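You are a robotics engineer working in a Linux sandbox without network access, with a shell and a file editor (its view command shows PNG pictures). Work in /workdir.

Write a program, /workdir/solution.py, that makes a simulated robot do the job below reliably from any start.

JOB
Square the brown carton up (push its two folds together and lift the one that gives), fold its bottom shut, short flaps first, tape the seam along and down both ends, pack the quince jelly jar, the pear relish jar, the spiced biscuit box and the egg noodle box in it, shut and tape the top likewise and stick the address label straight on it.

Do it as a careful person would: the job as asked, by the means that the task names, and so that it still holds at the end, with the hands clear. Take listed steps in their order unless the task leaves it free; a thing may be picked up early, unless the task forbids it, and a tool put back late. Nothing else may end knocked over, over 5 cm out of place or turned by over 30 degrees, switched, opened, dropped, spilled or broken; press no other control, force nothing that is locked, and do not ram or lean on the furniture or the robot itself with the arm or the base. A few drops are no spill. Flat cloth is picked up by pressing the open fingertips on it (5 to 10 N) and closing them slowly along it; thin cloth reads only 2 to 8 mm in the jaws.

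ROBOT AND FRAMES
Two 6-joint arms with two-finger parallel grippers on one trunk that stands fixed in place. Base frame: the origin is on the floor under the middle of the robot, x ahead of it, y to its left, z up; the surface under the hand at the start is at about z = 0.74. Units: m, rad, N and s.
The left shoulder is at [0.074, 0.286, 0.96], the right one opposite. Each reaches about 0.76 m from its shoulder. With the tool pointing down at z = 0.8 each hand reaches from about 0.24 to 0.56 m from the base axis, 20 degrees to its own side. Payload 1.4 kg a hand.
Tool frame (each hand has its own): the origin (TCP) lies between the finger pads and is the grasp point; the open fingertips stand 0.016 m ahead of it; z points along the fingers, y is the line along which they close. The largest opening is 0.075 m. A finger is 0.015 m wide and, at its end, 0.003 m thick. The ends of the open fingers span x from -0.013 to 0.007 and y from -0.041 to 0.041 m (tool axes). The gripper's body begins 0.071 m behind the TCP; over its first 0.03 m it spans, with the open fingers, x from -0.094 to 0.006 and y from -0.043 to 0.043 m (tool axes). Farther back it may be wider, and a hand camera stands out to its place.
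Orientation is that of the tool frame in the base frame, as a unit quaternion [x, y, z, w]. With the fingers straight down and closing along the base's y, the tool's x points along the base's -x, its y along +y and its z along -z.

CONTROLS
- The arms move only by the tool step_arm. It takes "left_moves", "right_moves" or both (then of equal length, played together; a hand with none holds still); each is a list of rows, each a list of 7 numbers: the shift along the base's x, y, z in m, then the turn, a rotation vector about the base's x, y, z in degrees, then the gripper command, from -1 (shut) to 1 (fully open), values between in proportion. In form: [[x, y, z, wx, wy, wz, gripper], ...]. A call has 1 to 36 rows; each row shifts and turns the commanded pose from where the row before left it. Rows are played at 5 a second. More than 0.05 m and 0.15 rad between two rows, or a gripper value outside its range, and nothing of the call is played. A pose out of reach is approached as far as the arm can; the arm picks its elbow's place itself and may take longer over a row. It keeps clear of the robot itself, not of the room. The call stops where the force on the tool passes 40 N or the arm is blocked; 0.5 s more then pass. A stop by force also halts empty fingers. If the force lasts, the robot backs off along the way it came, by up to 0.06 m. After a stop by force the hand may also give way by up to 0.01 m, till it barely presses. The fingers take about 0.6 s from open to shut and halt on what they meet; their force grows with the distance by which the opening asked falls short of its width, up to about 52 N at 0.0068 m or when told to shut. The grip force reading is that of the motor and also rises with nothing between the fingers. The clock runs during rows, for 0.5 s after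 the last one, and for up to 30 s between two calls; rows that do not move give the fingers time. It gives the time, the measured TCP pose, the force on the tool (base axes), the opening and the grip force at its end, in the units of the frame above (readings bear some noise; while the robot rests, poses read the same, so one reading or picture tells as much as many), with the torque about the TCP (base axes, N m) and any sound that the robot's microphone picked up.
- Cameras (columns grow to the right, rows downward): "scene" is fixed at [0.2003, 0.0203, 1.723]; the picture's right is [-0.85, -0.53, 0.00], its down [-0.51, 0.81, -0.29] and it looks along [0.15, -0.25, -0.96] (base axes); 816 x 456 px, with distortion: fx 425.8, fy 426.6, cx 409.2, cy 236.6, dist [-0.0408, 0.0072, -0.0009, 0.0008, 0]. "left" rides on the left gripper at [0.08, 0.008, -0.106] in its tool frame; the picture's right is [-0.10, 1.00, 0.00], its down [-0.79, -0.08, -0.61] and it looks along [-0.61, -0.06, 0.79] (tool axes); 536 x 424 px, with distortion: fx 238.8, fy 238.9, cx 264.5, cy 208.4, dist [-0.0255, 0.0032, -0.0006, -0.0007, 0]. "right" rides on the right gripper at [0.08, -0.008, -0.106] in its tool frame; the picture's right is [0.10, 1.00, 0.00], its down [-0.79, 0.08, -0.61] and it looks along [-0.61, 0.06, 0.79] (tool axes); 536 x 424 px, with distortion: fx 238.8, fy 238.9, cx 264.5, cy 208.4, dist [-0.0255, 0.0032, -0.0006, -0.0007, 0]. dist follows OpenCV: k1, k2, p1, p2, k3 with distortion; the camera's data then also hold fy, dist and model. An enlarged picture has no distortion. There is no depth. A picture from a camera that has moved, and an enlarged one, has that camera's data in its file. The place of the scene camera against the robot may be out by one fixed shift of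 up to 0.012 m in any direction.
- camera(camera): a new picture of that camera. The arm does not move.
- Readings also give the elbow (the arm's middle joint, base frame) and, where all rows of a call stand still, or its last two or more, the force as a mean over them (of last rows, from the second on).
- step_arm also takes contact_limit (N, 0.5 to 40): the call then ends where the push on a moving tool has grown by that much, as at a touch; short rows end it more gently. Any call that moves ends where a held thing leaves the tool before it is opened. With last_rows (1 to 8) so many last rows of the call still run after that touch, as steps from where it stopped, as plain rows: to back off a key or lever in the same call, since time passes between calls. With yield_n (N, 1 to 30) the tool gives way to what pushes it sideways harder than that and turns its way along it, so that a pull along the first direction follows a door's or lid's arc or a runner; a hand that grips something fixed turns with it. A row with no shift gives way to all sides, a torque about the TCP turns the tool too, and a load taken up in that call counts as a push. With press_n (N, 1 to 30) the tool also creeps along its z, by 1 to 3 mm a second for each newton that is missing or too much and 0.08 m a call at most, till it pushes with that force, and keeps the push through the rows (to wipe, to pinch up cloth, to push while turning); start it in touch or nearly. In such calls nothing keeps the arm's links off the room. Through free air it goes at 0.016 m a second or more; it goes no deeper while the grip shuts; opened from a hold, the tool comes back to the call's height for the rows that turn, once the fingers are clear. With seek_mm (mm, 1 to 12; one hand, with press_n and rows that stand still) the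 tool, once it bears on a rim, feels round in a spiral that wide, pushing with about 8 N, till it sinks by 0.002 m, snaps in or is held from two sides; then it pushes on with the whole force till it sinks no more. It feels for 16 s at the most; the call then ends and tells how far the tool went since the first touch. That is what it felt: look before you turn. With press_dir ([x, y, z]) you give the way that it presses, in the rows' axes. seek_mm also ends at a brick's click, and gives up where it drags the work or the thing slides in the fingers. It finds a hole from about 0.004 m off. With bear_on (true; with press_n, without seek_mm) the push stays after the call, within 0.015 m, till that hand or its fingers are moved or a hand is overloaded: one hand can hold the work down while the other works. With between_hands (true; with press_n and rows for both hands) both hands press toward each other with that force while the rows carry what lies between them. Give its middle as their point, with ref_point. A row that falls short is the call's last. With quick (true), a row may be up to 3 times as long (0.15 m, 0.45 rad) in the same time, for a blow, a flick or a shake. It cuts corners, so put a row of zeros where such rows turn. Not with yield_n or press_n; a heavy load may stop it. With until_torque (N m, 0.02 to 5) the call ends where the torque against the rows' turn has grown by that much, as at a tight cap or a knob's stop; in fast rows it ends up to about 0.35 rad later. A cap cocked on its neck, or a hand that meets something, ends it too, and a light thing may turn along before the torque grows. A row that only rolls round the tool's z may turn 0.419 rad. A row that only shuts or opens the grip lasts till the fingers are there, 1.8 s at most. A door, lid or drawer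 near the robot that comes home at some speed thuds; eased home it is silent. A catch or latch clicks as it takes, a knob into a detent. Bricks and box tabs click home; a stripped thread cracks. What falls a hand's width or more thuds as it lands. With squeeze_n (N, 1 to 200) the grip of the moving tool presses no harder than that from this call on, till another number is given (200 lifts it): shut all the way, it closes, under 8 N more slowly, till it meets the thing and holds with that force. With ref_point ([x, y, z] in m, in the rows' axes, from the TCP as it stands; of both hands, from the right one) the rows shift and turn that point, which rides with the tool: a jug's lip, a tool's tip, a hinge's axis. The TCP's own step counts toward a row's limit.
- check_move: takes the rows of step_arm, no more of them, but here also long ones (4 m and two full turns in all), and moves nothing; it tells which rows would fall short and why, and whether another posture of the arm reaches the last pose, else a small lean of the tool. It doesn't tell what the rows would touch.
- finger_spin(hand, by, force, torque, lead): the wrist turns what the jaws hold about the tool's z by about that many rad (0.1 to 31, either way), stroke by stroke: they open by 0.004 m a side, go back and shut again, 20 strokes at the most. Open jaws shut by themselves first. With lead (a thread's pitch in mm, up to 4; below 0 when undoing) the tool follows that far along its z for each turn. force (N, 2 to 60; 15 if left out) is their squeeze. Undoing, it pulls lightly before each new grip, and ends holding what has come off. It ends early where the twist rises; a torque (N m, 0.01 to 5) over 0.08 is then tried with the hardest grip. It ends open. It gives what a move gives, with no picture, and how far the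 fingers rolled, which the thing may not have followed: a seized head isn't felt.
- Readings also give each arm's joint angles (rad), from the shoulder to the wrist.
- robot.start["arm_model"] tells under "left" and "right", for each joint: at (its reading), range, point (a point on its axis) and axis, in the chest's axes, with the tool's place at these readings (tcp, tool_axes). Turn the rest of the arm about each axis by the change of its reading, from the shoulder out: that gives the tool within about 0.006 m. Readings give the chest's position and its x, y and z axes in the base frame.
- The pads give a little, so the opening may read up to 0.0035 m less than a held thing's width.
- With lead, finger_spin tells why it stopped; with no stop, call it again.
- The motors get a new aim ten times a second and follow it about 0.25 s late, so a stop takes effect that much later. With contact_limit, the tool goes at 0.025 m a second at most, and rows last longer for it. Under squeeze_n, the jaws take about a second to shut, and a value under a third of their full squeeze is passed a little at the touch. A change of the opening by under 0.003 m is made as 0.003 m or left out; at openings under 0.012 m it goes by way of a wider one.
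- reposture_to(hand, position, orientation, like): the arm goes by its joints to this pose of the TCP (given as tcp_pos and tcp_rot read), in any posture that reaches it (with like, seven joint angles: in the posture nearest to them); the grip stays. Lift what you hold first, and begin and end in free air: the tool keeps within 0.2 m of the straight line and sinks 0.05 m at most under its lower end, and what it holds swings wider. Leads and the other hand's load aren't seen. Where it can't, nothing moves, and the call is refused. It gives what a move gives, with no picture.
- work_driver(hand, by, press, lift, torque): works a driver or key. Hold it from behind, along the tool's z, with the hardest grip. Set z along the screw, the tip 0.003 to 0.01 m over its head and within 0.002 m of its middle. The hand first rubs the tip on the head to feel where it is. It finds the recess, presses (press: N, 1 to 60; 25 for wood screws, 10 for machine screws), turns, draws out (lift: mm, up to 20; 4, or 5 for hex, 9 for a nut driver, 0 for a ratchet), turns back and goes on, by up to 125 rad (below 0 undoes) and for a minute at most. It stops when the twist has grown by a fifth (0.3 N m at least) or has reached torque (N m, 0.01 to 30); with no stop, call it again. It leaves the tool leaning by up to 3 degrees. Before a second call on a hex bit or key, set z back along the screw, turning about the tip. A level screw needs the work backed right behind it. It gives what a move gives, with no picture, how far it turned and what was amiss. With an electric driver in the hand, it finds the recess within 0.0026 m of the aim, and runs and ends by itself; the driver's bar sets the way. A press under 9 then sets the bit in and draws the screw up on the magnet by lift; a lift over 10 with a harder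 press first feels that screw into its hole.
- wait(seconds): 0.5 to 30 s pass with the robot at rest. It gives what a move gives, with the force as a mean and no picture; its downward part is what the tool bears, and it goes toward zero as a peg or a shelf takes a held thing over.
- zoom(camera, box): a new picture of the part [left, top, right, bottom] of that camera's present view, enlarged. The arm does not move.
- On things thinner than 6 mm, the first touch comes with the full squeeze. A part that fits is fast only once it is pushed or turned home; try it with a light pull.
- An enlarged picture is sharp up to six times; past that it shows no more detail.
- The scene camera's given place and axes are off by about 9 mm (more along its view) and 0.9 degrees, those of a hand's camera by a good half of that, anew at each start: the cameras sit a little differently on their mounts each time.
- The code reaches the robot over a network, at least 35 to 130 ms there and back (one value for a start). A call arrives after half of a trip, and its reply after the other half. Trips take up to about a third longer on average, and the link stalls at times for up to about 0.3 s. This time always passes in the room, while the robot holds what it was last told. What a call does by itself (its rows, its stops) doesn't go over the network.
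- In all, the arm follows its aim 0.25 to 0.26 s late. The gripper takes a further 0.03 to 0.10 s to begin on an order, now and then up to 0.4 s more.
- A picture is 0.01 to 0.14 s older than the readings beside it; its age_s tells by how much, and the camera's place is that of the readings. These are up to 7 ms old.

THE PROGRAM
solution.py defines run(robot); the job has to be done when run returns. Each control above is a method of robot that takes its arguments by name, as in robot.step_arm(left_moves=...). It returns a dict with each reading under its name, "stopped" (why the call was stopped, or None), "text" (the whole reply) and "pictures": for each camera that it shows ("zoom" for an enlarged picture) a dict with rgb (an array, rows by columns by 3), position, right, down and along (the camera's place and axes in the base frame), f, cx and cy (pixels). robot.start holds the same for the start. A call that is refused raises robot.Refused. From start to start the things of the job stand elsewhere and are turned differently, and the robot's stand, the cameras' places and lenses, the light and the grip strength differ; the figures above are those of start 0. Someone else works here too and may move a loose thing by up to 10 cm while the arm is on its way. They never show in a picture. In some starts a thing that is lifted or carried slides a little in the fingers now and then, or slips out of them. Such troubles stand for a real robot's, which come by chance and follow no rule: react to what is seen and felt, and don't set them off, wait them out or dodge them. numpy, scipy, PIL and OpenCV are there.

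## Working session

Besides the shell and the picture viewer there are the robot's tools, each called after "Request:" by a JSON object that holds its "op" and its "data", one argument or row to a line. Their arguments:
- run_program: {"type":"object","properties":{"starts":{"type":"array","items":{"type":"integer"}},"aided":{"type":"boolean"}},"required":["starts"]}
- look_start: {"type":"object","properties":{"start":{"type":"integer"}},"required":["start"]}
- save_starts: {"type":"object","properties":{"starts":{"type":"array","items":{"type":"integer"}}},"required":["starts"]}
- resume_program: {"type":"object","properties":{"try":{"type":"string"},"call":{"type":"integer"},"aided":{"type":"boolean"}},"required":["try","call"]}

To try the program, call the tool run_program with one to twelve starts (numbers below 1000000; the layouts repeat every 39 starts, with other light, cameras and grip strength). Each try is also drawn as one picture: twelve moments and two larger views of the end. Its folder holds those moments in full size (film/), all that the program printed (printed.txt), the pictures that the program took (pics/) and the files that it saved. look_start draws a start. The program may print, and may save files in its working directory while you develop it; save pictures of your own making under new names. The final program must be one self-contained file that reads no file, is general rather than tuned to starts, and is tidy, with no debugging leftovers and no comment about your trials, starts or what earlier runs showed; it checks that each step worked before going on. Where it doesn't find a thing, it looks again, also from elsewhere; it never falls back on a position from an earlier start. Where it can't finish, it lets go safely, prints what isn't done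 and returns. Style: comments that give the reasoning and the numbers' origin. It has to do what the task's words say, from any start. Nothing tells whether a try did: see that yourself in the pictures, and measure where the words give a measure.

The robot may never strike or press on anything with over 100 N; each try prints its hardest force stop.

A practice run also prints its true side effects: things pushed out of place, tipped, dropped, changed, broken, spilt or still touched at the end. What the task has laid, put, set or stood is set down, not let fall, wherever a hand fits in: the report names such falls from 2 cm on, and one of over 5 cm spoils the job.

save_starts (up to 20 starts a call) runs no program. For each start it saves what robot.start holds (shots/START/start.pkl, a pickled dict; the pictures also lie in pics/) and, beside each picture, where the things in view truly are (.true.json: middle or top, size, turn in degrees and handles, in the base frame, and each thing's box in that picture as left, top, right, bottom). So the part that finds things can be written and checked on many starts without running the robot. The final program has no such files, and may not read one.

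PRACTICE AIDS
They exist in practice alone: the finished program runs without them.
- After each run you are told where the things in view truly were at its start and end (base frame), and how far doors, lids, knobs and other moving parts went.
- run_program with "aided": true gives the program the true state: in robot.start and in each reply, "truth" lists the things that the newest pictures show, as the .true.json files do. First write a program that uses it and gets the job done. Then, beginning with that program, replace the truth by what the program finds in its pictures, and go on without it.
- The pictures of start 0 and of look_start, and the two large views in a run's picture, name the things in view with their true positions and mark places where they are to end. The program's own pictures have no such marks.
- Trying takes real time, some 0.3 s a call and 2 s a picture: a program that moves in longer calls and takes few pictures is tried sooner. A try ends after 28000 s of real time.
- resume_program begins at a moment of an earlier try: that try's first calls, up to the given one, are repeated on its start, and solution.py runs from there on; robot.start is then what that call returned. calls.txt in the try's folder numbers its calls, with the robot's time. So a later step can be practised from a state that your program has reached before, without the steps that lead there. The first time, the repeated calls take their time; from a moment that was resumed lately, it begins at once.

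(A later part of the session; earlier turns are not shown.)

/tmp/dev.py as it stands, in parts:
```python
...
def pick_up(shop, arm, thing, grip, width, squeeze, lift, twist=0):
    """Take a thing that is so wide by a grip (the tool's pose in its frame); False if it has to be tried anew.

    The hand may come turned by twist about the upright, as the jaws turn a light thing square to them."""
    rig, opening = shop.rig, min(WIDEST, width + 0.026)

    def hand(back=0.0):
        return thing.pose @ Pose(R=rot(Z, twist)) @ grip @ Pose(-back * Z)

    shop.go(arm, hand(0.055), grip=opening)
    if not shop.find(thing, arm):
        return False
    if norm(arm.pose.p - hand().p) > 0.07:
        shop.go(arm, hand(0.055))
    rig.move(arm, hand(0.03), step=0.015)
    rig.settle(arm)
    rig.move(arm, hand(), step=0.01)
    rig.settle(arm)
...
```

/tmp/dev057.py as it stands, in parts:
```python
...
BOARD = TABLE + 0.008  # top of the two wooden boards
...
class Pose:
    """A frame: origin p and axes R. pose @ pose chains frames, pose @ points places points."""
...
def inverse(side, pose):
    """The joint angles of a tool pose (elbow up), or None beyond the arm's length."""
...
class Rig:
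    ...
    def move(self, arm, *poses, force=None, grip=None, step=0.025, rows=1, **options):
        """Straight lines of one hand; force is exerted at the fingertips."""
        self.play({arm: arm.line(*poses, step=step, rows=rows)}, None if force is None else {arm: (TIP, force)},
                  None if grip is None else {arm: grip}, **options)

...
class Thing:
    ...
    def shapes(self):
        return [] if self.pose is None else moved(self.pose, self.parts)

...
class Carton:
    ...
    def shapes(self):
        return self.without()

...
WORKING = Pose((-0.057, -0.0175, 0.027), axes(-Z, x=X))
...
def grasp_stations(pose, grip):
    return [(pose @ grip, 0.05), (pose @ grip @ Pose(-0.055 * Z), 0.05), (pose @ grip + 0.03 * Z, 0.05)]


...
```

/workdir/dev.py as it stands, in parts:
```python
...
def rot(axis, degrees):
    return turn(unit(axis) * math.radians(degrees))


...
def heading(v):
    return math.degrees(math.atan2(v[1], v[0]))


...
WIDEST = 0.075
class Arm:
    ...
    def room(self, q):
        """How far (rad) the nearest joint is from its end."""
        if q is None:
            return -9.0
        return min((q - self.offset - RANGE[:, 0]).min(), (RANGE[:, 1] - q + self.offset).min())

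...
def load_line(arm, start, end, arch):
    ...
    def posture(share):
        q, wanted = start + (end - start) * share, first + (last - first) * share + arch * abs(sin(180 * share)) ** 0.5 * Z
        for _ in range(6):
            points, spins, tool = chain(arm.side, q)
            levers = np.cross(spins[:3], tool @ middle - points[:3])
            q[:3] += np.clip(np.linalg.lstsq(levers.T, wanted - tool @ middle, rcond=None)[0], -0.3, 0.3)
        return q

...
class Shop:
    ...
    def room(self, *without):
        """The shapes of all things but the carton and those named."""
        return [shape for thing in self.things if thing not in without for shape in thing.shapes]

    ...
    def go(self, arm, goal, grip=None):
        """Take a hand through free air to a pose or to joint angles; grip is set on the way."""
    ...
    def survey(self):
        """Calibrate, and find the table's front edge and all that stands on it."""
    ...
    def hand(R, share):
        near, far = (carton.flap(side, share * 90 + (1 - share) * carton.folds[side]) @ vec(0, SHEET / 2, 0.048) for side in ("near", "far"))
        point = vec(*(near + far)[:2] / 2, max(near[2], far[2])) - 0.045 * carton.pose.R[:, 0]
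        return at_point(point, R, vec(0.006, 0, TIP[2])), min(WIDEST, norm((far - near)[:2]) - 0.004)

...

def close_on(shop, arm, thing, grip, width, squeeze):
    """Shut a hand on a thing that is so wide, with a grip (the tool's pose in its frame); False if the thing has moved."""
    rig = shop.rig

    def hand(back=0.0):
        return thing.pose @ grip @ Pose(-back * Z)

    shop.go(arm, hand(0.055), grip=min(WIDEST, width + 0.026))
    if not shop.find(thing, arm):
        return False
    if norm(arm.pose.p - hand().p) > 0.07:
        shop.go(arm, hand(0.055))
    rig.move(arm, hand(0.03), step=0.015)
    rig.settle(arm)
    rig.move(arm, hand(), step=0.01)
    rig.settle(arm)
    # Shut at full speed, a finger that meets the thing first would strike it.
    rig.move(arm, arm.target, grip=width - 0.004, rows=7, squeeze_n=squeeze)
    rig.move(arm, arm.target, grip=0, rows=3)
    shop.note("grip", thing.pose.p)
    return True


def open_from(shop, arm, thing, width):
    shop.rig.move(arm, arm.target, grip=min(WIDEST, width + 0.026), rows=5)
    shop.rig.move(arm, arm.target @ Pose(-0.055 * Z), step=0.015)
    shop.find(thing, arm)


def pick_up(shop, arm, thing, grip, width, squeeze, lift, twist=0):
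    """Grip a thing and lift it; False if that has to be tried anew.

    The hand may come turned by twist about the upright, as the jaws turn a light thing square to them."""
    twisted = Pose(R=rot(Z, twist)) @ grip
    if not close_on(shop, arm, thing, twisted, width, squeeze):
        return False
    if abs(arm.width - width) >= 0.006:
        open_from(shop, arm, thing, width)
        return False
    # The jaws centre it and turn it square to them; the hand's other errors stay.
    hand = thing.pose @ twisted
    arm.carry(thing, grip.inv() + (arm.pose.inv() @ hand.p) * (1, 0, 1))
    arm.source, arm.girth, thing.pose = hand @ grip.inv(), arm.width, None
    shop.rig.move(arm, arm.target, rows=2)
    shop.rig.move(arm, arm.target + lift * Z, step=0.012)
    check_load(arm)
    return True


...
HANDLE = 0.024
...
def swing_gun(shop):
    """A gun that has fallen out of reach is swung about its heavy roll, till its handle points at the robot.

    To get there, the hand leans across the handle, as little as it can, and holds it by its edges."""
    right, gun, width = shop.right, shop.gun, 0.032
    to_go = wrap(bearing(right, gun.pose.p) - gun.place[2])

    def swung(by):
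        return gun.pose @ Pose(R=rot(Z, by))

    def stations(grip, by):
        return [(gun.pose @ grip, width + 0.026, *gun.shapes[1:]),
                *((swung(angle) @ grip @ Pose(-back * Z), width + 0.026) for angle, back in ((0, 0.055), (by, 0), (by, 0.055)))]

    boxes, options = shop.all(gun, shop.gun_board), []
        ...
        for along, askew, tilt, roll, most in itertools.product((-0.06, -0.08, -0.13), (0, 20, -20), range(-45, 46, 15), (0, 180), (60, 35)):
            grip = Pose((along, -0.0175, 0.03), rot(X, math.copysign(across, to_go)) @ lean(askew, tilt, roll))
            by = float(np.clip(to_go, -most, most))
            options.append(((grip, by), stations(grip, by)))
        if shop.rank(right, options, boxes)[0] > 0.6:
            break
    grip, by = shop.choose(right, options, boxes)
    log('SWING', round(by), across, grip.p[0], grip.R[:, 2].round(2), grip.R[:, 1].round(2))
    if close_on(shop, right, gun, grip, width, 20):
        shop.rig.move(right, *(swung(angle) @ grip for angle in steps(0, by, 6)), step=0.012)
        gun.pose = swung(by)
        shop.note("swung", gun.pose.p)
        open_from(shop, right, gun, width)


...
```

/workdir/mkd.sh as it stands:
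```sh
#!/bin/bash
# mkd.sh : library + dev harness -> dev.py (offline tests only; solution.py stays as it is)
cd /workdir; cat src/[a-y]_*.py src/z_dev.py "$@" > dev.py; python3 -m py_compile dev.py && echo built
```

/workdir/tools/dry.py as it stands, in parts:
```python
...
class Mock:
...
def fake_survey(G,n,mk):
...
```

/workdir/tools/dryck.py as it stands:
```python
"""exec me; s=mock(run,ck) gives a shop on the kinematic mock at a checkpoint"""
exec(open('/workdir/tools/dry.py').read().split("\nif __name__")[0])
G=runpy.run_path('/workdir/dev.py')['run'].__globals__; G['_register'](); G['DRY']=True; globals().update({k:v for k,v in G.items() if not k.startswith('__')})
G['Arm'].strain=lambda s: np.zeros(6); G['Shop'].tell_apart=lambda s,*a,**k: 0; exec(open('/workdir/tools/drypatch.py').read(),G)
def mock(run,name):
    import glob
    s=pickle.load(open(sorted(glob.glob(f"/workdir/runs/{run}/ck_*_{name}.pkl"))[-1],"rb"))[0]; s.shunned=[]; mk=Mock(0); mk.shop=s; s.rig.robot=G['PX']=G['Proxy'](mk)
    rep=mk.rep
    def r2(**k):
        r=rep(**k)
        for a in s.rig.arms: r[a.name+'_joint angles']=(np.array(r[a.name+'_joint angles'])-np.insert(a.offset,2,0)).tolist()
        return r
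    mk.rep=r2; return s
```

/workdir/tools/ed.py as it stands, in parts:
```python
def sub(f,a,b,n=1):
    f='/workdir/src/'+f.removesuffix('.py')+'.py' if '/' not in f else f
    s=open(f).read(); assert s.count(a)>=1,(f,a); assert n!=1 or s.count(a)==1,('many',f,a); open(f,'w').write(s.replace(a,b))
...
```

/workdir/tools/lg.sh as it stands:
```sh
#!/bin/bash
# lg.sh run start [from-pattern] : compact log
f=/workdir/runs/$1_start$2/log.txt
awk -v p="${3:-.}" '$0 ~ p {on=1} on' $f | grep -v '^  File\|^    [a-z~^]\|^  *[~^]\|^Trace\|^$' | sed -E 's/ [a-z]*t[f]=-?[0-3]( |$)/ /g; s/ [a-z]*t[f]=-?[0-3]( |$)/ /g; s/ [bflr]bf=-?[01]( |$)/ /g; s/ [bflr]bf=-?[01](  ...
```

```bash
cd /workdir && W=200 tools/lg.sh 058 8 | grep -n 'staging\|40 N\|TROUBLE' ; W=200 tools/lg.sh 058 8 | grep -B28 -A6 '40 N' | head -80
```

```text
28:[133 213s] TROUBLE f grip is None else {arm: grip}, **options) | ^^^^^^^^^^^^^^^^^^^^^^^^^^^^^^^^^^^^^^^^^^^^^^^^^ | File "solution.py", line 346, in play | raise Stopped(reply["stopped"] or "a pose w
70:[261 373s] TROUBLE f grip is None else {arm: grip}, **options) | ^^^^^^^^^^^^^^^^^^^^^^^^^^^^^^^^^^^^^^^^^^^^^^^^^ | File "solution.py", line 346, in play | raise Stopped(reply["stopped"] or "a pose w
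93:[321 448s] TROUBLE 62, in line | path += [self.solve(start.toward(end, k / count)) for k in range(1, count + 1)] | ~~~~~~~~~~^^^^^^^^^^^^^^^^^^^^^^^^^^^^^^ | File "solution.py", line 254, in solve | r
103:[343 480s] STOP stopped in row 15 (right hand): the force on the tool passed its limit at 40 N (the readings are from after the stop); the commanded pose is now the m <go:1389 close_on:2090>
104:[343 480s] TROUBLE ^^^^^^^^^^^^^^^^^^^^^^^^^^^^^^^^^^^^^^^^^^^^^^^^^ | File "solution.py", line 346, in play | raise Stopped(reply["stopped"] or "a pose was out of reach") | sol.Stopped: stopped in ro
[271 385s] choose l 1.40 #46/60 az=-35 tilt=60 x=[-0.4 0.3 -0.9] 0.0s <face:1429>
[275 392s] SEE q=0.68 n=3 0s d=[-0. 0.] p=[0.485 -0.303 0.746] yaw=-68.0 skew=87.7 folds=[-2, 3, 2, -1] | <take_stock:2983>
[276 392s] FIND the biscuit box q=0.72 [0.45 0.086 89.265] moved [0. 0. 0.] <find_goods:2727>
[278 392s] FIND the noodle box q=0.78 [0.448 -0.025 89.332] moved [0. 0. 0.] <find_goods:2727>
[279 392s] FIND a jar q=0.60 [0.364 0.082 0. ] moved [0. 0. 0.] <find_goods:2727>
[280 392s] FIND a jar q=0.62 [0.364 -0.014 0. ] moved [-0. -0. 0.] <find_goods:2727>
[285 402s] FIND the tape gun q=0.41 [0.463 -0.622 37.006] moved [5. -5. -11.] <take_gun:2210>
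[288 408s] FIND the tape gun q=0.49 [0.463 -0.623 38.536] moved [1. -1. 2.] <close_on:2091>
[299 420s] NOTE grip l: F=[0. -0. 0.4] err=[-2. -0. -0.] w=0.0750 r: F=[0.4 0.2 -1. ] err=[-2. -2. 4.] w=0.0219 
[301 422s] == ck take_gun
[301 422s] LOW 0
[309 430s] NOTE down l: F=[0. -0. 0.4] err=[-2. -0. -0.] w=0.0750 r: F=[-0.3 0. 1.2] err=[1. 2. -2.] w=0.0219 
[311 434s] == ck lay_gun_down
[311 434s] WHY s3:far, s4:far, s5:far <shift_gun:2199>
[311 434s] WHY s3:far, s4:far, s5:far <shift_gun:2199>
[316 443s] NOTE state l: F=[0.1 -0.2 0.9] err=[-1. 1. -2.] w=0.0750 r: F=[-0. -0.3 -0.3] err=[-1. 2. 0.] w=0.0595 
[318 443s] FIND the tape gun q=0.45 [0.461 -0.624 38.535] moved [-2. -1. -0.] <take_gun:2210>
[321 448s] FIND the tape gun q=0.35 [0.464 -0.625 44.151] moved [2. -1. 6.] <close_on:2091>
[321 448s] TROUBLE 62, in line | path += [self.solve(start.toward(end, k / count)) for k in range(1, count + 1)] | ~~~~~~~~~~^^^^^^^^^^^^^^^^^^^^^^^^^^^^^^ | File "solution.py", line 254, in solve | r
[322 448s] NOTE trouble l: F=[0.1 -0.2 0.5] err=[-1. 1. -1.] w=0.0750 r: F=[-0.4 0.4 1.6] err=[-1. -1. -2.] w=0.0505 
[328 458s] SEE q=0.79 n=2 0s d=[0. -0.] p=[0.485 -0.303 0.747] yaw=-67.9 skew=87.4 folds=[-1, 4, 0, -2] | <take_stock:2980>
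[328 458s] choose l 1.40 #46/60 az=-35 tilt=60 x=[-0.4 0.3 -0.9] 0.0s <face:1429>
[332 465s] SEE q=0.68 n=3 0s d=[0. 0.] p=[0.486 -0.303 0.746] yaw=-67.9 skew=87.9 folds=[-2, 6, 3, -2] | <take_stock:2983>
[333 465s] FIND the biscuit box q=0.71 [0.449 0.085 88.746] moved [-0. -0. -1.] <find_goods:2727>
[335 465s] FIND the noodle box q=0.77 [0.448 -0.024 89.194] moved [0. 0. -0.] <find_goods:2727>
[336 465s] FIND a jar q=0.61 [0.364 0.083 0. ] moved [-0. 0. 0.] <find_goods:2727>
[337 465s] FIND a jar q=0.63 [0.363 -0.014 0. ] moved [-1. -0. 0.] <find_goods:2727>
[342 475s] FIND the tape gun q=0.45 [0.461 -0.624 38.7 ] moved [-2. 1. -5.] <take_gun:2210>
[343 480s] STOP stopped in row 15 (right hand): the force on the tool passed its limit at 40 N (the readings are from after the stop); the commanded pose is now the m <go:1389 close_on:2090>
[343 480s] TROUBLE ^^^^^^^^^^^^^^^^^^^^^^^^^^^^^^^^^^^^^^^^^^^^^^^^^ | File "solution.py", line 346, in play | raise Stopped(reply["stopped"] or "a pose was out of reach") | sol.Stopped: stopped in ro
[344 480s] NOTE trouble l: F=[-0. -0. 0.] err=[0. 0. 0.] w=0.0750 r: F=[0. -0. -0.] err=[0. 0. 0.] w=0.0496 
[347 485s] AIM left [0. 0. -0. -0. 0. -0.] time_s: 485.2 left_tcp_pos: [0.1976, 0.4972, 1.0389] left_tcp_rot: [-0.458, 0.878, 0.063, 0.12] left
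[349 487s] AIM right [0.3 0.7 -0.9 1.5 0. 0.5] time_s: 487.4 left_tcp_pos: [0.1963, 0.4973, 1.0398] left_tcp_rot: [-0.459, 0.878, 0.065, 0.123] lef
[352 491s] SEE q=0.77 n=2 0s d=[-0. 0.] p=[0.485 -0.303 0.747] yaw=-68.0 skew=86.8 folds=[0, 6, 0, -1] | <take_stock:2980>
[352 491s] choose l 1.40 #46/60 az=-35 tilt=60 x=[-0.4 0.3 -0.9] 0.0s <face:1429>
```

```bash
cd /workdir && sed -n 343,346p runs/058_start8/calls.txt | cut -c1-900; grep -n "^34[2-4]" runs/058_start8/calls.txt | cut -c1-400; sed -n 100,240p src/g_shop.py
```

```text
343 480.4 s step_arm
344 480.6 s zoom
345 482.7 s step_arm
346 484.4 s step_arm
342:342 475.4 s camera
343:343 480.4 s step_arm
344:344 480.6 s zoom
                best = max(best, (score, key), key=lambda b: b[0])
        return best

    def choose(self, arm, options, boxes=None, mate=True):
        self.score, key = self.rank(arm, options, boxes, mate)
        if key is None:
            raise Trouble(f"the {arm.name} hand has no room to work")
        return key

    def go(self, arm, goal, grip=None):
        """Take a hand through free air to a pose or to joint angles; grip is set on the way."""
        end = arm.solve(goal) if isinstance(goal, Pose) else goal
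        if arm.adrift:
            self.rig.take_aim(arm)
        grip0, arm.grip = arm.grip, max(arm.grip, grip or 0)
        try:
            path = find_way(arm, arm.goal, end, [TABLE_TOP, *self.all()], self.mate(arm))
        finally:
            arm.grip = grip0
        self.rig.play({arm: path}, grips=None if grip is None else {arm: grip})

    def go_both(self, goal, grip):
        """Take each hand to its goal(arm); the left makes way first if it is where the right has to go."""
        if ball_gap(self.mate(self.left, goal(self.right), grip), self.mate(self.right)) < 0.03:
            self.park(self.left)
        for arm in (self.right, self.left):
            self.go(arm, goal(arm), grip)

    def back_off(self, arm):
        """Draw a hand away from what it may touch: up, back or between, whichever is the clearest."""
        boxes, others = [TABLE_TOP, *self.all()], self.mate(arm)
        back, out = -arm.target.R[:, 2], rot(Z, bearing(arm, arm.target.p)) @ X
        ways = [0.04 * unit(way) for way in (Z, back, Z + 0.9 * back, Z - out, Z + 0.6 * X, Z - arm.side * Y)]

        def ease(way):
            postures = [inverse(arm.side, arm.target + way * share) for share in (0.3, 0.6, 1)]
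            if min(map(arm.room, postures)) < 0:
                return -9
            return sum(min(0.03, clearance(arm, q, boxes, others)) for q in postures)

        for wanted in (0.04, 0.015, 0.015, 0.015):
            best = int(np.argmax([ease(way) for way in ways]))
            if ease(ways[best]) == -9 or clearance(arm, arm.goal, boxes, others) > wanted:
                return
            try:
                self.rig.move(arm, arm.target + ways[best], step=0.01)
            except Stopped:
                del ways[best]

    def park(self, arm):
        self.go(arm, PARKED + arm.offset)

    def face(self, arm, point, distance=0.2, turned=0):
        """Point a free hand at a place, which its camera then sees above the fingers."""
        options = []
        for azimuth in range(-40, 41, 20):
            for tilt in (15, 30, 45, 60):
                R = lean(bearing(arm, point) + turned + azimuth, tilt)
                options += [(pose, [(pose, arm.grip)]) for pose in (at_point(point, R @ rot(Z, a), distance * Z) for a in (-90, 0, 90))]
        self.go(arm, self.choose(arm, options, self.all()))

    # ---- looking

    def glance(self, point, radius):
        """Pictures of a place by each camera that has it in view; the scene's is enlarged."""
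        views = []
        for arm in (None, *self.rig.arms):
            lens = self.rig.preview(arm)
            middle, depth = lens.project(point), (point - lens.pose.p) @ lens.pose.R[:, 2]
            half = radius * lens.f / max(depth, 0.05)
            if depth > 0.03 and (np.abs(middle - np.divide(lens.size, 2)) < np.divide(lens.size, 2) + half / 2).all():
                box = np.r_[np.maximum(middle - half, 0), np.minimum(middle + half, lens.size)]
                if arm is None or depth < 0.6:
                    views.append(self.rig.look(arm, None if arm else box))
        return views

    def viewpoints(self, point, arms):
        """Pictures of a place as the cameras stand, and then more and more by the free arms."""
        views = self.glance(point, 0.2)
        yield views
        for turned in (0, -45, 45):
            for arm in arms:
                try:
                    self.face(arm, point, 0.24, turned)
                except Trouble:
                    continue
                views = views + self.glance(point, 0.2)
                yield views

    def survey(self):
        """Calibrate, and find the table's front edge and all that stands on it."""
        views = calibrate(self.rig)
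        table = colour_map(views, "table", TABLE)
        self.edge = level(*border(table, 1.2, 0.1, 0.5)[0], TABLE)
        # The card stands beyond the boards, which are 0.33 m deep.
        line, rise = border(colour_map(views, "card", TABLE) - table, 0.42, self.front(0) + 0.3, self.front(0) + 0.6)
        self.card.pose = level(*line, TABLE) if rise > 0.25 else None
        flat = Thing("the carton", [block((0.325, 0.238, 0.009), "tan")], ("tan", 0.009, (0.325, 0.238)), TABLE)
        # Where a thing is not found in the pictures so far, the hands look over the table part by part.
        places = [(arm, vec(x, y, TABLE)) for x in (0.42, 0.6)
                  for arm, y in ((self.right, -0.55), (self.left, 0.1), (self.right, -0.2))]
        for thing in (self.feeder, self.gun, *self.goods, self.board, self.gun_board, flat):
            on_it = {self.board: [self.feeder, *self.goods], self.gun_board: [self.gun]}.get(thing)
            near = (np.mean([each.pose.p for each in on_it], 0), 0.08) if on_it else ()
            near = (self.feeder.pose.p, 0.33) if thing in self.goods else near
            while not (fit := thing.seek(views, self.room(), *near)) or fit.quality < SEEN:
                if not places:
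                    raise Trouble(f"{thing.name} is not to be seen")
                arm, place = places.pop(0)
                self.face(arm, place, 0.3)
                views += self.glance(place, 0.25)
            thing.put(fit)
        # Flat, the carton lies on a long wall to the left and a short one to the right, 2 degrees from shut.
        x, y, yaw = flat.place
        pose = level(x, y, wrap(yaw + 90, 180) - 90) @ Pose(-DEEP / 2 * Y, rot(X, 90))
        self.carton = Carton(pose, 88).resting()

    def front(self, y):
        """The x of the table's front edge."""
        return (self.edge.p @ self.edge.R[:, 0] - y * self.edge.R[1, 0]) / self.edge.R[0, 0]

    def find(self, thing, *arms):
        """Look where a thing is now, with the free arms if need be; True if it is where it was."""
        before, others = thing.place, self.all(thing)
        for views in self.viewpoints(thing.pose.p, arms):
            fit = thing.fit(views, before, others)
            if fit.quality < 1.5 * SEEN:
                sought = thing.seek(views, others, before, 0.3)
                fit = sought if sought and sought.evidence > 1.2 * fit.evidence else fit
            if thing.weight and thing.floor != self.floor_under(fit.values):
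                thing.floor = self.floor_under(fit.values)
                fit = thing.fit(views, fit.values, others)
            self.fit = fit
            if fit.quality > SEEN and fit.doubt[:2].max() < 0.002:
                thing.put(fit)
                return norm(fit.values[:2] - before[:2]) < 0.015
        raise Trouble(f"{thing.name} is not to be seen")

    def see_held(self, arm):
        """Look how a thing lies in the jaws, in whose plane it may have slid; False if it is not there."""
        thing, hold = arm.load, arm.hold
```

View /workdir/runs/058_start8/k0344_trouble.jpg

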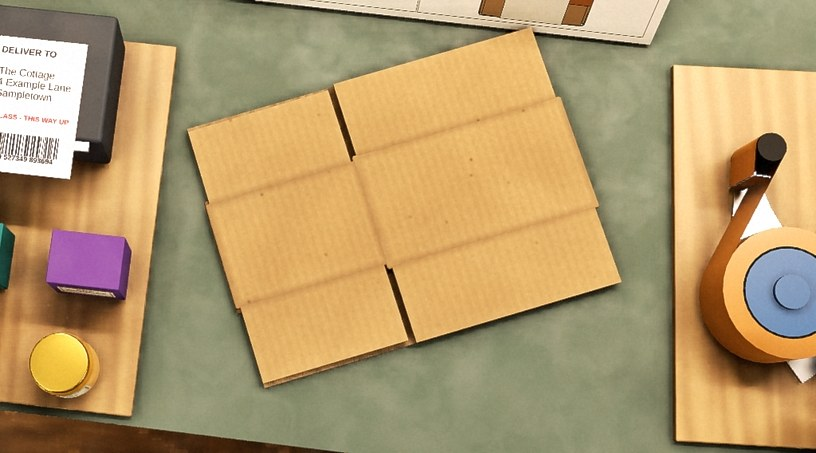

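```bash
cd /workdir && sed -n 1,100p src/g_shop.py && grep -n "RANGE\|def inverse" -A0 src/a_math.py && sed -n '/^def inverse/,/^def [a-z]/p' src/a_math.py
```

```text
# ---------------------------------------------------------------- the robot at its table

def lean(azimuth, tilt, roll=0):
    """Tool axes that point tilt degrees off straight down toward an azimuth; unrolled, the camera is behind."""
    ahead = rot(Z, azimuth) @ X
    return axes(ahead * sin(tilt) - Z * cos(tilt), x=-ahead * cos(tilt) - Z * sin(tilt)) @ rot(Z, -roll)


def at_point(point, R, at):
    """The pose with axes R that brings its point at to a point of the room."""
    return Pose(point - R @ at, R)


def foremost(R, direction, width=0.0):
    """The point of the fingers' ends (tool axes) that leads when they go in a direction."""
    corners = np.array([[x, y * (width / 2 + 0.003), TIP[2]] for x in (-0.008, 0.006) for y in (1, -1)])
    ahead = corners @ R.T @ direction
    return corners[ahead > ahead.max() - 0.0005].mean(0)


def bearing(arm, point):
    return heading(point - vec(0.06, -0.3 * arm.side, 0))


def steps(start, end, step):
    """Values after start up to end, at most step apart."""
    return np.linspace(start, end, 2 + int(abs(end - start) / step))[1:]


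SEEN = 0.3  # share of its edges from which a thing counts as found; chance fits stay below it


class Shop:
    """The robot and what it knows of the things before it."""

    def __init__(self, robot):
        self.rig = Rig(robot)
        self.left, self.right = self.rig.arms
        self.goods = [packet("the biscuit box", "teal", (0.075, 0.048, 0.056), (0.075, 0.056, 0.048), (0.056, 0.048, 0.075)),
                      packet("the noodle box", "purple", (0.06, 0.044, 0.066), (0.066, 0.06, 0.044), (0.066, 0.044, 0.06)),
                      jar(), jar()]
        self.feeder = Thing("the label feeder", FEEDER, ("white", 0.075, LABEL[:2]), period=360)
        self.gun = Thing("the tape gun", GUN, ("blue", 0.045, (0.12, 0.035), -0.094, -0.0175), period=360,
                         weight=5.4, middle=(0.005, 0, 0.029))
        self.card = Thing("the card", CARD, None)
        self.board = slab("the parts board", (0.21, 0.33, 0.008))
        self.gun_board = slab("the tape gun's board", (0.15, 0.33, 0.008))
        self.things = [*self.goods, self.feeder, self.gun, self.card, self.board, self.gun_board]
        self.carton = self.edge = self.gun_home = self.label_plan = None
        self.maybe = []  # the states that the carton may be left in, should the present step break off
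        self.shunned = []  # the arms and postures in which the robot has stopped during that step

    def room(self, *without):
        """The shapes of all things but the carton and those named."""
        return [shape for thing in self.things if thing not in without for shape in thing.shapes]

    def all(self, *without):
        return self.room(*without) + (self.carton.shapes if self.carton else [])

    def other(self, arm):
        return self.left if arm is self.right else self.right

    def mate(self, arm, pose=None, width=None):
        """Balls round the other arm, as it stands or with its hand in a pose."""
        other = self.other(arm)
        balls = np.vstack(arm_balls(other, other.goal if pose is None else other.solve(pose), width))
        balls[-15:, 3] += 0.018  # the robot keeps the arms farther off each other's wrists and links
        return balls

    def floor_under(self, place):
        spot = vec(*place[:2], TABLE + 0.004, 0)[None]
        return BOARD if min(board.shapes[0].gaps(spot) for board in (self.board, self.gun_board)) < 0 else TABLE

    # ---- moving

    def rank(self, arm, options, boxes=None, mate=True):
        """The score and key of the option (key, stations) that leaves the joints and the hand the most room.

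        A station is a pose, the jaws' opening, and the boxes that the fingertips may touch in it.
        mate says if the other arm stays as it stands, or lists its balls station by station.
        The score is 1 or more where there is room enough, and below 0 where the hand would brush something."""
        boxes = self.room() if boxes is None else boxes
        mates = mate if isinstance(mate, list) else [self.mate(arm) if mate else None]
        reached = []
        for key, stations in options:
            postures = [inverse(arm.side, pose) for pose, *_ in stations]
            reached.append((min(map(arm.room, postures)), key, stations, postures))
        best = -0.6, None
        for room, key, stations, postures in sorted(reached, key=lambda r: -r[0]):
            score = 1.0 + min(room, 0.4) if room > 0.15 else 1.15 * room / 0.15
            for q, (_, width, *touched), others in zip(postures, stations, itertools.cycle(mates)):
                if room < 0 or score <= best[0]:
                    break
                gap = clearance(arm, q, boxes, others, width, [TABLE_TOP, *touched])
                score = min(score, 1.0 + 10 * (gap - 0.012) if gap > 0.012 else gap / 0.012)
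            else:
                score -= 0.15 * sum(which is arm and np.abs(postures - q).max(1).min() < 0.15 for which, q in self.shunned)
                best = max(best, (score, key), key=lambda b: b[0])
112:RANGE = np.array([[-2.583, 3.019], [-1.536, 2.059], [0.38, 3.054],
--
141:def inverse(side, pose):
def inverse(side, pose):
    """The joint angles of a tool pose (elbow up), or None beyond the arm's length."""
    w = pose.p - pose.R @ HAND - vec(0.06, -0.3 * side, 0.96)
    azimuth = math.atan2(w[1], w[0])
    R = turn(-azimuth * Z) @ pose.R
    pitch = math.atan2(R[0, 2], R[2, 2])
    out = math.hypot(w[0], w[1]) - 0.02 - WRIST[2] * math.sin(pitch)
    up = w[2] - WRIST[2] * math.cos(pitch)
    a, b = UPPER_ARM[2], math.hypot(FOREARM[0], FOREARM[2])
    bend = (out * out + up * up - a * a - b * b) / (2 * a * b)
    if abs(bend) > 1:
        return None
    bend = math.acos(bend)
    q2 = math.atan2(out, up) - math.atan2(b * math.sin(bend), a + b * math.cos(bend))
    q3 = bend + math.atan2(-FOREARM[0], FOREARM[2])
    level = vec(math.cos(pitch), 0, -math.sin(pitch))
    return vec(side * azimuth, q2, q3, wrap(pitch - q2 - q3, 2 * math.pi),
               math.acos(min(1, max(-1, side * R[1, 2]))),
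               side * math.atan2(cross(level, R[:, 0]) @ R[:, 2], level @ R[:, 0]))


def joint_torques(side, q, loads):
```

```bash
cd /workdir && cat tools/dry.py && cat /tmp/gunmc.py
```

```text
"""dry.py [-v] [layouts...] : run solution.py on a kinematic mock with perception bypassed"""
import sys,pickle,runpy,os,io,contextlib,traceback,collections
exec(open('/workdir/tools/lay.py').read().split("if __name__")[0])
class Mock:
    class Refused(Exception): pass
    def __init__(s,n):
        s.start=pickle.load(open(f'/workdir/shots/{n}/start.pkl','rb')); s.t=0
        s.pose={h:Pose(s.start[h+'_tcp_pos'],Rotation.from_quat(s.start[h+'_tcp_rot']).as_matrix()) for h in('left','right')}; s.g={'left':1,'right':1}
    def rep(s,**k):
        r=dict(s.start); r.update(stopped=None,text='',time_s=round(s.t,1),heard=None)
        for h,sd in(('left',-1),('right',1)):
            arm=getattr(s.shop,h); q=arm.goal-arm.sag(arm.goal)
            r[h+'_joint angles']=np.insert(q,2,0).tolist(); r[h+'_tcp_pos']=s.pose[h].p.tolist(); r[h+'_tcp_rot']=Rotation.from_matrix(s.pose[h].R).as_quat().tolist(); r[h+'_gripper_width']=max((s.g[h]+1)*0.0375,getattr(arm,'mock_w',0.003))
        r.update(k); return r
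    def step_arm(s,**kw):
        for h in('left','right'):
            for r in kw.get(h+'_moves',[]):
                assert norm(r[:3])<=0.05 and norm(np.radians(r[3:6]))<=0.15 and abs(r[6])<=1
                s.pose[h]=Pose(s.pose[h].p+r[:3],turn(np.radians(r[3:6]))@s.pose[h].R); s.g[h]=r[6]
        s.t+=0.5+0.2*max(len(kw.get(h+'_moves',[])) for h in('left','right')); return s.rep()
    def wait(s,seconds): s.t+=seconds; return s.rep()
    def camera(s,camera): return s.rep(pictures={camera:s.start['pictures'][camera]})
    def zoom(s,camera,box): return s.rep(pictures={'zoom':s.start['pictures'][camera]})
BOARDS={5:(0.5,0.14,-90),11:(0.365,-0.005,101),25:(0.47,0.16,-90),36:(0.43,0.08,-90)}
def fake_survey(G,n,mk):
    def survey(s):
        mk.shop=s; o=layout(n); lv=G['level']; rng=np.random.default_rng(n)
        B=lv(*BOARDS[n],TABLE) if n in BOARDS else lv(*o['B'].p[:2],heading(o['B'].R[:,0]),TABLE)
        s.board.pose=B; T=o['T']; yaw=heading(B.R[:,0])
        for th,nm,d in zip(s.goods,('spiced biscuit box','egg noodle box','pear relish jar','quince jelly jar'),((-0.052,-0.044),(0.057,-0.045),(0.047,-0.13),(-0.048,-0.13))):
            p=T[nm]['centre'] if nm in T else B@vec(*d,0); th.pose=lv(*p[:2],yaw,BOARD)
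        s.feeder.pose=lv(*(B@vec(0,0.075,0))[:2],yaw+90,BOARD)
        g=(o['G'].p[0],o['G'].p[1],heading(o['G'].R[:,0])) if 'G' in o else (B.p[0]+rng.uniform(-0.02,0.02),B.p[1]-rng.uniform(0.575,0.63),rng.uniform(-8,10))
        s.gun.pose=lv(*g,BOARD); s.gun_board.pose=lv(g[0],g[1],g[2]+90,TABLE)
        e=B.p[0]-rng.uniform(0.18,0.21); s.edge=lv(e,0,0,TABLE); s.card.pose=lv(e+0.39,B.p[1]-0.3,0,TABLE)
        K=o['K']; s.carton=G['Carton'](lv(*(K@vec(0.0675,0,0))[:2],heading(K.R[:,0]))@G['Pose'](-0.0505*Y,rot(X,90)),88).resting()
        s.rig.play({a:G['joint_line'](a.side,a.goal,G['PARKED']) for a in s.rig.arms})
    return survey
def one(n,verbose):
    g=runpy.run_path(os.environ.get('SOL','/workdir/dev.py')); G=g['run'].__globals__; G['DRY']=True; mk=Mock(n); S=G['Shop']
    S.survey=fake_survey(G,n,mk); G['Arm'].strain=lambda s: np.zeros(6)
    if os.path.exists('/workdir/tools/drypatch.py'): exec(open('/workdir/tools/drypatch.py').read(),G)
    buf=io.StringIO(); err=None
    try:
        with contextlib.redirect_stdout(sys.stdout if verbose else buf): g['run'](mk)
    except Exception as e: err=(traceback.format_exc()[-500:] if type(e).__name__!='Trouble' else f'{e} '+' '.join(f'{f.name}:{f.lineno}' for f in traceback.extract_tb(e.__traceback__)[3:]))
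    return n,err,mk.t,G['SCORES']
if __name__=='__main__':
    os.makedirs('/tmp/dry',exist_ok=True); os.chdir('/tmp/dry'); v='-v' in sys.argv; ns=[int(a) for a in sys.argv[1:] if a!='-v'] or range(39)
    import multiprocessing as mp
    res=[one(n,v) for n in ns] if len(ns)==1 else mp.get_context('fork').Pool(2).starmap(one,[(n,v) for n in ns],1)
    low=collections.defaultdict(list)
    errs=collections.defaultdict(list)
    for n,err,t,sc in res:
        if err: errs[err if 'File' in err else __import__('re').sub(r'\[.*?\]','[]',err)].append(n)
    for e,l in errs.items(): print('FAIL',l,e.replace('_choose','').replace('the ',''))
    for n,err,t,sc in res:
        for w,s in sc: low[w].append((round(s,2),n))
    print('ok',sum(not r[1] for r in res),'of',len(res),'time',round(np.mean([r[2] for r in res])))
    for w,l in low.items():
      if min(l)[0]<float(os.environ.get('LOW',0.9)): print(w,'median',np.median([s for s,_ in l]).round(2),'worst',' '.join(f'{s}({n})' for s,n in sorted(l)[:5]))
exec(open('/workdir/tools/dryck.py').read()); Mock.reposture_to=lambda s,**k: s.rep()
import time
def trial(a):
    x,y,yaw=a
    s=mock('056_start116','lay_gun_down'); g=s.gun
    for t in s.things: t.dropped=False
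    s.gun_board.pose=level(0.5,-0.59,90,TABLE)
    g.pose=level(x,y,yaw,0)@Pose(-vec(*HUB,0)); g.floor=s.floor_under(g.pose.p); g.pose=g.pose+g.floor*Z
    if min(b.gaps(placed(g.pose,g.balls)).min() for b in s.carton.shapes)<0: return a,'x',0,0
    buf=io.StringIO(); t=time.time()
    try:
        with contextlib.redirect_stdout(buf):
            s.park(s.right); s.park(s.left); take_gun(s)
        r='ok'
    except Exception as e: r='ERR '+(str(e) if type(e).__name__=='Trouble' else traceback.format_exc()[-400:])
    L=buf.getvalue().split('\n')
    if '-v' in sys.argv: print('\n'.join(l[:200] for l in L))
    return a,r,sum('swing_gun' in l for l in L if l.startswith('choose')),min([float(l.split()[2]) for l in L if l.startswith('choose')] or [9])
import multiprocessing as mp
if '-v' in sys.argv: print(trial(tuple(map(float,sys.argv[2:5]))))
else:
    yaws=(-90,-60,-30,0,30,55,80,110,140,180)
    places=[(0.42,-0.55),(0.5,-0.5),(0.58,-0.5),(0.5,-0.6),(0.58,-0.6),(0.42,-0.72),(0.48,-0.72),(0.526,-0.73),(0.58,-0.72),(0.64,-0.55),(0.35,-0.62)]
    res=mp.get_context('fork').Pool(2).map(trial,[(*p,yaw) for p in places for yaw in yaws],2)
    print(' '*22+''.join(f'{y:>9}' for y in yaws))
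    for k,p in enumerate(places):
        print(f'{str(p):15s} r={norm(vec(*p)-(0.06,-0.3)):.2f}',''.join(f"{(r[1][:1] if r[1]=='x' else f'{r[2]}/{r[3]:.1f}' if r[1]=='ok' else 'F'+str(r[2])):>9}" for r in res[k*len(yaws):(k+1)*len(yaws)]))
    print(collections.Counter(r[1][:60] for r in res))
```

```bash
cd /workdir && python3 - <<'E'
exec(open('/workdir/tools/ed.py').read())
sub('j_tape','''    # Shut at full speed, a finger that meets the thing first would strike it.
    rig.move(arm, arm.target, grip=width - 0.004, rows=7, squeeze_n=squeeze)
''','''    try:
        # Shut at full speed, a finger that meets the thing first would strike it.
        rig.move(arm, arm.target, grip=width - 0.004, rows=7, squeeze_n=squeeze)
    except Stopped as stop:
        # A thing that turns square to the jaws comes free of them for a moment.
        if "left the tool" not in str(stop):
            raise
''')
sub('j_tape','''    right, gun, width = shop.right, shop.gun, 0.032
''','''    right, gun, opening = shop.right, shop.gun, 0.058
''')
sub('j_tape','''        return [(gun.pose @ grip, width + 0.026, *gun.shapes[1:]),
                *((swung(angle) @ grip @ Pose(-back * Z), width + 0.026) for angle, back in ((0, 0.055), (by, 0), (by, 0.055)))]
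''','''        return [(gun.pose @ grip, opening, *gun.shapes[1:]),
                *((swung(angle) @ grip @ Pose(-back * Z), opening) for angle, back in ((0, 0.055), (by, 0), (by, 0.055)))]
''')
E
cat tools/ed.py; cat tools/dryck.py; cat tools/drypatch.py
```

```text
def sub(f,a,b,n=1):
    f='/workdir/src/'+f.removesuffix('.py')+'.py' if '/' not in f else f
    s=open(f).read(); assert s.count(a)>=1,(f,a); assert n!=1 or s.count(a)==1,('many',f,a); open(f,'w').write(s.replace(a,b))
def cut(f,a,b,new):
    f='/workdir/src/'+f.removesuffix('.py')+'.py' if '/' not in f else f
    s=open(f).read(); i=s.index(a); j=s.index(b,i+1) if b else len(s); open(f,'w').write(s[:i]+new+s[j:])
"""exec me; s=mock(run,ck) gives a shop on the kinematic mock at a checkpoint"""
exec(open('/workdir/tools/dry.py').read().split("\nif __name__")[0])
G=runpy.run_path('/workdir/dev.py')['run'].__globals__; G['_register'](); G['DRY']=True; globals().update({k:v for k,v in G.items() if not k.startswith('__')})
G['Arm'].strain=lambda s: np.zeros(6); G['Shop'].tell_apart=lambda s,*a,**k: 0; exec(open('/workdir/tools/drypatch.py').read(),G)
def mock(run,name):
    import glob
    s=pickle.load(open(sorted(glob.glob(f"/workdir/runs/{run}/ck_*_{name}.pkl"))[-1],"rb"))[0]; s.shunned=[]; mk=Mock(0); mk.shop=s; s.rig.robot=G['PX']=G['Proxy'](mk)
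    rep=mk.rep
    def r2(**k):
        r=rep(**k)
        for a in s.rig.arms: r[a.name+'_joint angles']=(np.array(r[a.name+'_joint angles'])-np.insert(a.offset,2,0)).tolist()
        return r
    mk.rep=r2; return s
_pu=pick_up
def pick_up(shop,arm,thing,grip,width,*a):
    arm.mock_w=width; return _pu(shop,arm,thing,grip,width,*a)
_sd=set_down
def set_down(shop,arm,*a,**k):
    r=_sd(shop,arm,*a,**k); arm.mock_w=0.003; return r
_pi=put_in
def put_in(shop,*a,**k):
    r=_pi(shop,*a,**k); shop.right.mock_w=0.003; return r
white_at=lambda *a: True
_ro=roll
def roll(*a): _ro(*a); return True
JOB[0][1][0]=Shop.survey
```

```bash
cd /workdir && python3 - <<'E'
exec(open('/workdir/tools/ed.py').read())
sub('j_tape','def close_on(shop, arm, thing, grip, width, squeeze):','def close_on(shop, arm, thing, grip, opening, width, squeeze):')
sub('j_tape','shop.go(arm, hand(0.055), grip=min(WIDEST, width + 0.026))','shop.go(arm, hand(0.055), grip=opening)')
sub('j_tape','''def open_from(shop, arm, thing, width):
    shop.rig.move(arm, arm.target, grip=min(WIDEST, width + 0.026), rows=5)''','''def open_from(shop, arm, thing, opening):
    shop.rig.move(arm, arm.target, grip=opening, rows=5)''')
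sub('j_tape','''    twisted = Pose(R=rot(Z, twist)) @ grip
    if not close_on(shop, arm, thing, twisted, width, squeeze):''','''    twisted, opening = Pose(R=rot(Z, twist)) @ grip, min(WIDEST, width + 0.026)
    if not close_on(shop, arm, thing, twisted, opening, width, squeeze):''')
sub('j_tape','open_from(shop, arm, thing, width)\n        return False','open_from(shop, arm, thing, opening)\n        return False')
sub('j_tape','close_on(shop, right, gun, grip, width, 20)','close_on(shop, right, gun, grip, opening, HANDLE, 20)')
sub('j_tape','open_from(shop, right, gun, width)','open_from(shop, right, gun, opening)')
E
grep -n "close_on\|open_from" src/*.py; ./mkd.sh; cat > /tmp/reach.py <<'E'
exec(open('/workdir/tools/dry.py').read().split("\nif __name__")[0])
def one(n):
    g=runpy.run_path('/workdir/dev.py'); G=g['run'].__globals__; G['DRY']=True; mk=Mock(n); S=G['Shop']
    S.survey=fake_survey(G,n,mk); G['Arm'].strain=lambda s: np.zeros(6); G['_register']()
    exec(open('/workdir/tools/drypatch.py').read(),G)
    with contextlib.redirect_stdout(io.StringIO()):
        G['PX']=G['Proxy'](mk); s=S(G['PX']); s.survey(); G['take_gun'](s)
    P=s.right.source; out=G['rot'](Z,G['bearing'](s.right,P.p))@X
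    r=[]
    for d in (0,0.005,0.01,0.015,0.02,0.03):
        r.append(min(s.right.room(G['inverse'](1,p+d*out)) for p,_ in G['grasp_stations'](P,G['WORKING'])))
    return n,np.round(P.p[:2],3),round(heading(P.R[:,0])),np.round(r,2)
os.chdir('/tmp/dry')
import multiprocessing as mp
for r in mp.get_context('fork').Pool(2).map(one,range(39)): print(*r)
E
export OMP_NUM_THREADS=1; python3 /tmp/reach.py
```

```text
src/j_tape.py:14:def close_on(shop, arm, thing, grip, opening, width, squeeze):
src/j_tape.py:42:def open_from(shop, arm, thing, opening):
src/j_tape.py:53:    if not close_on(shop, arm, thing, twisted, opening, width, squeeze):
src/j_tape.py:56:        open_from(shop, arm, thing, opening)
src/j_tape.py:122:    if close_on(shop, right, gun, grip, opening, HANDLE, 20):
src/j_tape.py:126:        open_from(shop, right, gun, opening)
built
0 [ 0.361 -0.582] 35 [0.53 0.52 0.52 0.52 0.51 0.5 ]
1 [ 0.414 -0.464] 55 [0.57 0.57 0.56 0.56 0.56 0.55]
2 [ 0.444 -0.621] 30 [0.33 0.31 0.28 0.24 0.2  0.05]
3 [ 0.373 -0.565] 40 [0.56 0.56 0.56 0.54 0.53 0.5 ]
4 [ 0.439 -0.44 ] 60 [0.57 0.56 0.56 0.56 0.54 0.51]
5 [ 0.441 -0.51 ] 50 [0.52 0.51 0.49 0.47 0.46 0.42]
6 [ 0.455 -0.522] 45 [0.44 0.44 0.44 0.43 0.42 0.38]
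7 [ 0.374 -0.522] 45 [0.58 0.57 0.57 0.57 0.57 0.56]
8 [ 0.416 -0.61 ] 35 [0.41 0.39 0.36 0.34 0.31 0.25]
9 [ 0.427 -0.537] 45 [0.51 0.51 0.49 0.47 0.46 0.42]
10 [ 0.45  -0.453] 60 [0.55 0.54 0.52 0.51 0.49 0.46]
11 [ 0.297 -0.631] 25 [0.55 0.55 0.54 0.54 0.54 0.51]
12 [ 0.39  -0.487] 50 [0.57 0.57 0.56 0.56 0.56 0.55]
13 [ 0.425 -0.524] 45 [0.49 0.49 0.49 0.48 0.48 0.46]
14 [ 0.477 -0.511] 50 [0.42 0.4  0.38 0.36 0.33 0.28]
15 [ 0.393 -0.626] 30 [0.44 0.42 0.41 0.38 0.36 0.31]
16 [ 0.446 -0.645] 25 [ 0.27  0.23  0.19  0.14 -0.03 -9.  ]
17 [ 0.47  -0.497] 50 [0.46 0.46 0.44 0.42 0.4  0.35]
18 [ 0.301 -0.519] 35 [0.57 0.57 0.57 0.56 0.56 0.55]
19 [ 0.426 -0.52 ] 50 [0.53 0.52 0.5  0.49 0.47 0.43]
20 [ 0.39  -0.491] 50 [0.58 0.57 0.57 0.57 0.56 0.56]
21 [ 0.403 -0.502] 50 [0.57 0.57 0.57 0.57 0.56 0.53]
22 [ 0.401 -0.58 ] 40 [0.5  0.48 0.46 0.45 0.43 0.39]
23 [ 0.319 -0.65 ] 25 [0.52 0.51 0.49 0.47 0.46 0.42]
24 [ 0.396 -0.65 ] 25 [0.37 0.37 0.34 0.32 0.29 0.22]
25 [ 0.388 -0.441] 55 [0.57 0.56 0.56 0.56 0.55 0.55]
26 [ 0.364 -0.581] 40 [0.56 0.55 0.53 0.52 0.5  0.47]
27 [ 0.403 -0.616] 35 [0.42 0.4  0.38 0.36 0.33 0.28]
28 [ 0.4   -0.566] 40 [0.52 0.51 0.5  0.49 0.47 0.44]
29 [ 0.386 -0.553] 45 [0.57 0.55 0.54 0.52 0.51 0.47]
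30 [ 0.412 -0.578] 40 [0.48 0.46 0.45 0.43 0.41 0.36]
31 [ 0.468 -0.409] 65 [0.55 0.54 0.52 0.51 0.49 0.46]
32 [ 0.406 -0.506] 50 [0.58 0.57 0.57 0.56 0.55 0.52]
33 [ 0.365 -0.603] 35 [0.53 0.52 0.5  0.48 0.47 0.43]
34 [ 0.403 -0.454] 55 [0.57 0.56 0.56 0.56 0.55 0.55]
35 [ 0.351 -0.462] 50 [0.6  0.59 0.59 0.59 0.58 0.58]
36 [ 0.403 -0.545] 45 [0.55 0.54 0.52 0.51 0.49 0.46]
37 [ 0.38  -0.438] 55 [0.57 0.57 0.57 0.56 0.56 0.55]
38 [ 0.358 -0.601] 35 [0.55 0.53 0.52 0.5  0.48 0.45]
```

```bash
cd /workdir && python3 - <<'E'
exec(open('/workdir/tools/ed.py').read())
sub('j_tape','''    for _ in range(6):
        if gun.floor < BOARD or min(right.room(inverse(1, pose)) for pose, _ in grasp_stations(gun.pose, WORKING)) < 0.05:''','''    # With 0.15 rad left to the elbow, the arm is 5 mm from its full length.
    for room in (0.15, 0.15, 0.15, 0.05, 0.05, 0.05, 0.05):
        if gun.floor < BOARD or min(right.room(inverse(1, pose)) for pose, _ in grasp_stations(gun.pose, WORKING)) < room:''')
E
cat runs/058_start31/printed.txt; ls runs/058_start31/*.jpg | tail -8; cat src/f_things.py | sed -n 1,110p
```

```text
staged [ 0.07 -0.06] [ 0.545 -0.53  41.091] 0.74
  recovered
dropped at row 10 from [ 0.44  -0.419  0.888] tilt 46 (taken at [ 0.406 -0.447] 44) [  0.486  -0.433 108.676] 0.748
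  recovered
staging: the right hand has no room to work
  recovered
staging: the tape gun is not to be seen
take_gun: the tape gun is not to be seen
take_gun: the tape gun is not to be seen
take_gun: the tape gun is not to be seen
take_gun: the tape gun is not to be seen
take_gun: the tape gun is not to be seen
take_gun: the tape gun is not to be seen
  FAILED
return_gun: the tape gun is not to be seen
return_gun: the tape gun is not to be seen
return_gun: the tape gun is not to be seen
return_gun: the tape gun is not to be seen
return_gun: the tape gun is not to be seen
return_gun: the tape gun is not to be seen
returned False
call 648 t=802
runs/058_start31/k0560_fit.jpg
runs/058_start31/k0584_trouble.jpg
runs/058_start31/k0588_fit.jpg
runs/058_start31/k0591_fit.jpg
runs/058_start31/k0615_trouble.jpg
runs/058_start31/k0619_fit.jpg
runs/058_start31/k0622_fit.jpg
runs/058_start31/k0646_trouble.jpg


# ---------------------------------------------------------------- the things on the table
# Sizes are measured in calibrated pictures. Each thing's frame lies under its middle.

def level(x, y, yaw, z=0.0):
    return Pose((x, y, z), rot(Z, yaw))


def moved(pose, shapes):
    copies = [copy.copy(shape) for shape in shapes]
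    for shape in copies:
        shape.pose = pose @ shape.pose
    return copies


def block(size, paint, x=0.0, y=0.0, z=0.0):
    return Box(Pose((x, y, z + size[2] / 2)), size, paint)


def can(radius, height, paint, x=0.0, y=0.0, z=0.0):
    return Can(Pose((x, y, z + height / 2)), radius, height, paint)


class Thing:
    """A rigid thing standing on a level. It looks the same after a turn by period.

    patch tells how to seek it in a colour map: paint, height, size and the patch's middle."""

    def __init__(self, name, parts, patch, floor=BOARD, period=180, weight=0.0, middle=(0, 0, 0.03)):
        self.name, self.parts, self.patch, self.floor, self.period = name, parts, patch, floor, period
        self.weight, self.middle = weight, vec(*middle)
        self.pose, self.dropped = None, False

    @property
    def balls(self):
        return np.vstack([part.balls() for part in self.parts if part.half.min() > 0.002])

    @property
    def shapes(self):
        return [] if self.pose is None else moved(self.pose, self.parts)

    @property
    def place(self):
        return vec(*self.pose.p[:2], heading(self.pose.R[:, 0]))

    def model(self, values):
        return moved(level(*values, self.floor), self.parts)

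    def fit(self, views, guess, others=(), spread=(0.012, 0.012, 8)):
        fit = Fit(self.model, guess, spread, views, others, spacing=max(0.005, max(self.patch[2]) / 30))
        inside = vec(*fit.values[:2], self.floor + self.patch[1] / 2, 0)[None]
        if any(shape.gaps(inside) < -0.002 for shape in others):
            fit.quality = fit.evidence = 0.0  # it has latched on to another thing
        return fit

    def seek(self, views, others=(), near=None, reach=9):
        """The best fit among the places where its colours are, or None."""
        paint, height, size, *offset = self.patch
        yaws = np.arange(0, 180, 10) if self.period else [0]
        shares = colour_map(views, paint, self.floor + height)
        cells = np.column_stack([MAP.reshape(-1, 2), np.tile((self.floor + height / 2, 0), (shares.size, 1))])
        for shape in others:
            shares[shape.gaps(cells).reshape(shares.shape) < -0.001] = 0
        fits = []
        for x, y, yaw in patches(shares, size, yaws, near, reach):
            for turned in range(0, max(self.period, 1), 180):
                at = level(x, y, yaw + turned) @ -vec(*(offset or (0, 0)), 0)
                fits.append(self.fit(views, (*at[:2], yaw + turned), others))
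        return max((fit for fit in fits if fit.quality), key=lambda fit: fit.evidence, default=None)

    def put(self, fit):
        """Of the turns that look alike, it keeps the one nearest to what it had."""
        x, y, yaw = fit.values
        before = yaw if self.pose is None else self.place[2]
        self.pose = level(x, y, before + wrap(yaw - before, self.period) if self.period else 0, self.floor)


class Good(Thing):
    """A thing to be packed, which may topple if it is dropped.

    ways are how it can rest, upright first, each as its size, parts, patch and period. In the others
    it is righted by a quarter turn about its y axis that brings x to the top, or by two such turns."""

    def __init__(self, name, ways, weight):
        super().__init__(name, None, None, weight=weight)
        self.ways = ways
        self.rest(0)

    def rest(self, way):
        self.way = way
        self.size, self.parts, self.patch, self.period = self.ways[way]


def jar():
    parts = [can(0.0245, 0.052, "amber or red"), can(0.0232, 0.0095, "lid", z=0.0585)]
    lying = moved(Pose((-0.034, 0, 0.025), rot(Y, 90)), parts)
    return Good("a jar", [((0.05, 0.05, 0.068), parts, ("amber or red", 0.047, (0.045, 0.045)), 0),
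                          ((0.068, 0.05, 0.05), lying, ("amber or red", 0.032, (0.062, 0.045)), 360)], 1.6)


def packet(name, paint, *sizes):
    return Good(name, [(size, [block(size, paint)], (paint, size[2] - 0.011, size[:2]), 180) for size in sizes], 0.8)


def slab(name, size):
    return Thing(name, [block(size, "tan")], ("not table", size[2], size[:2]), floor=TABLE)


# The tape gun lies on its side; x runs along its handle toward the roller.
```

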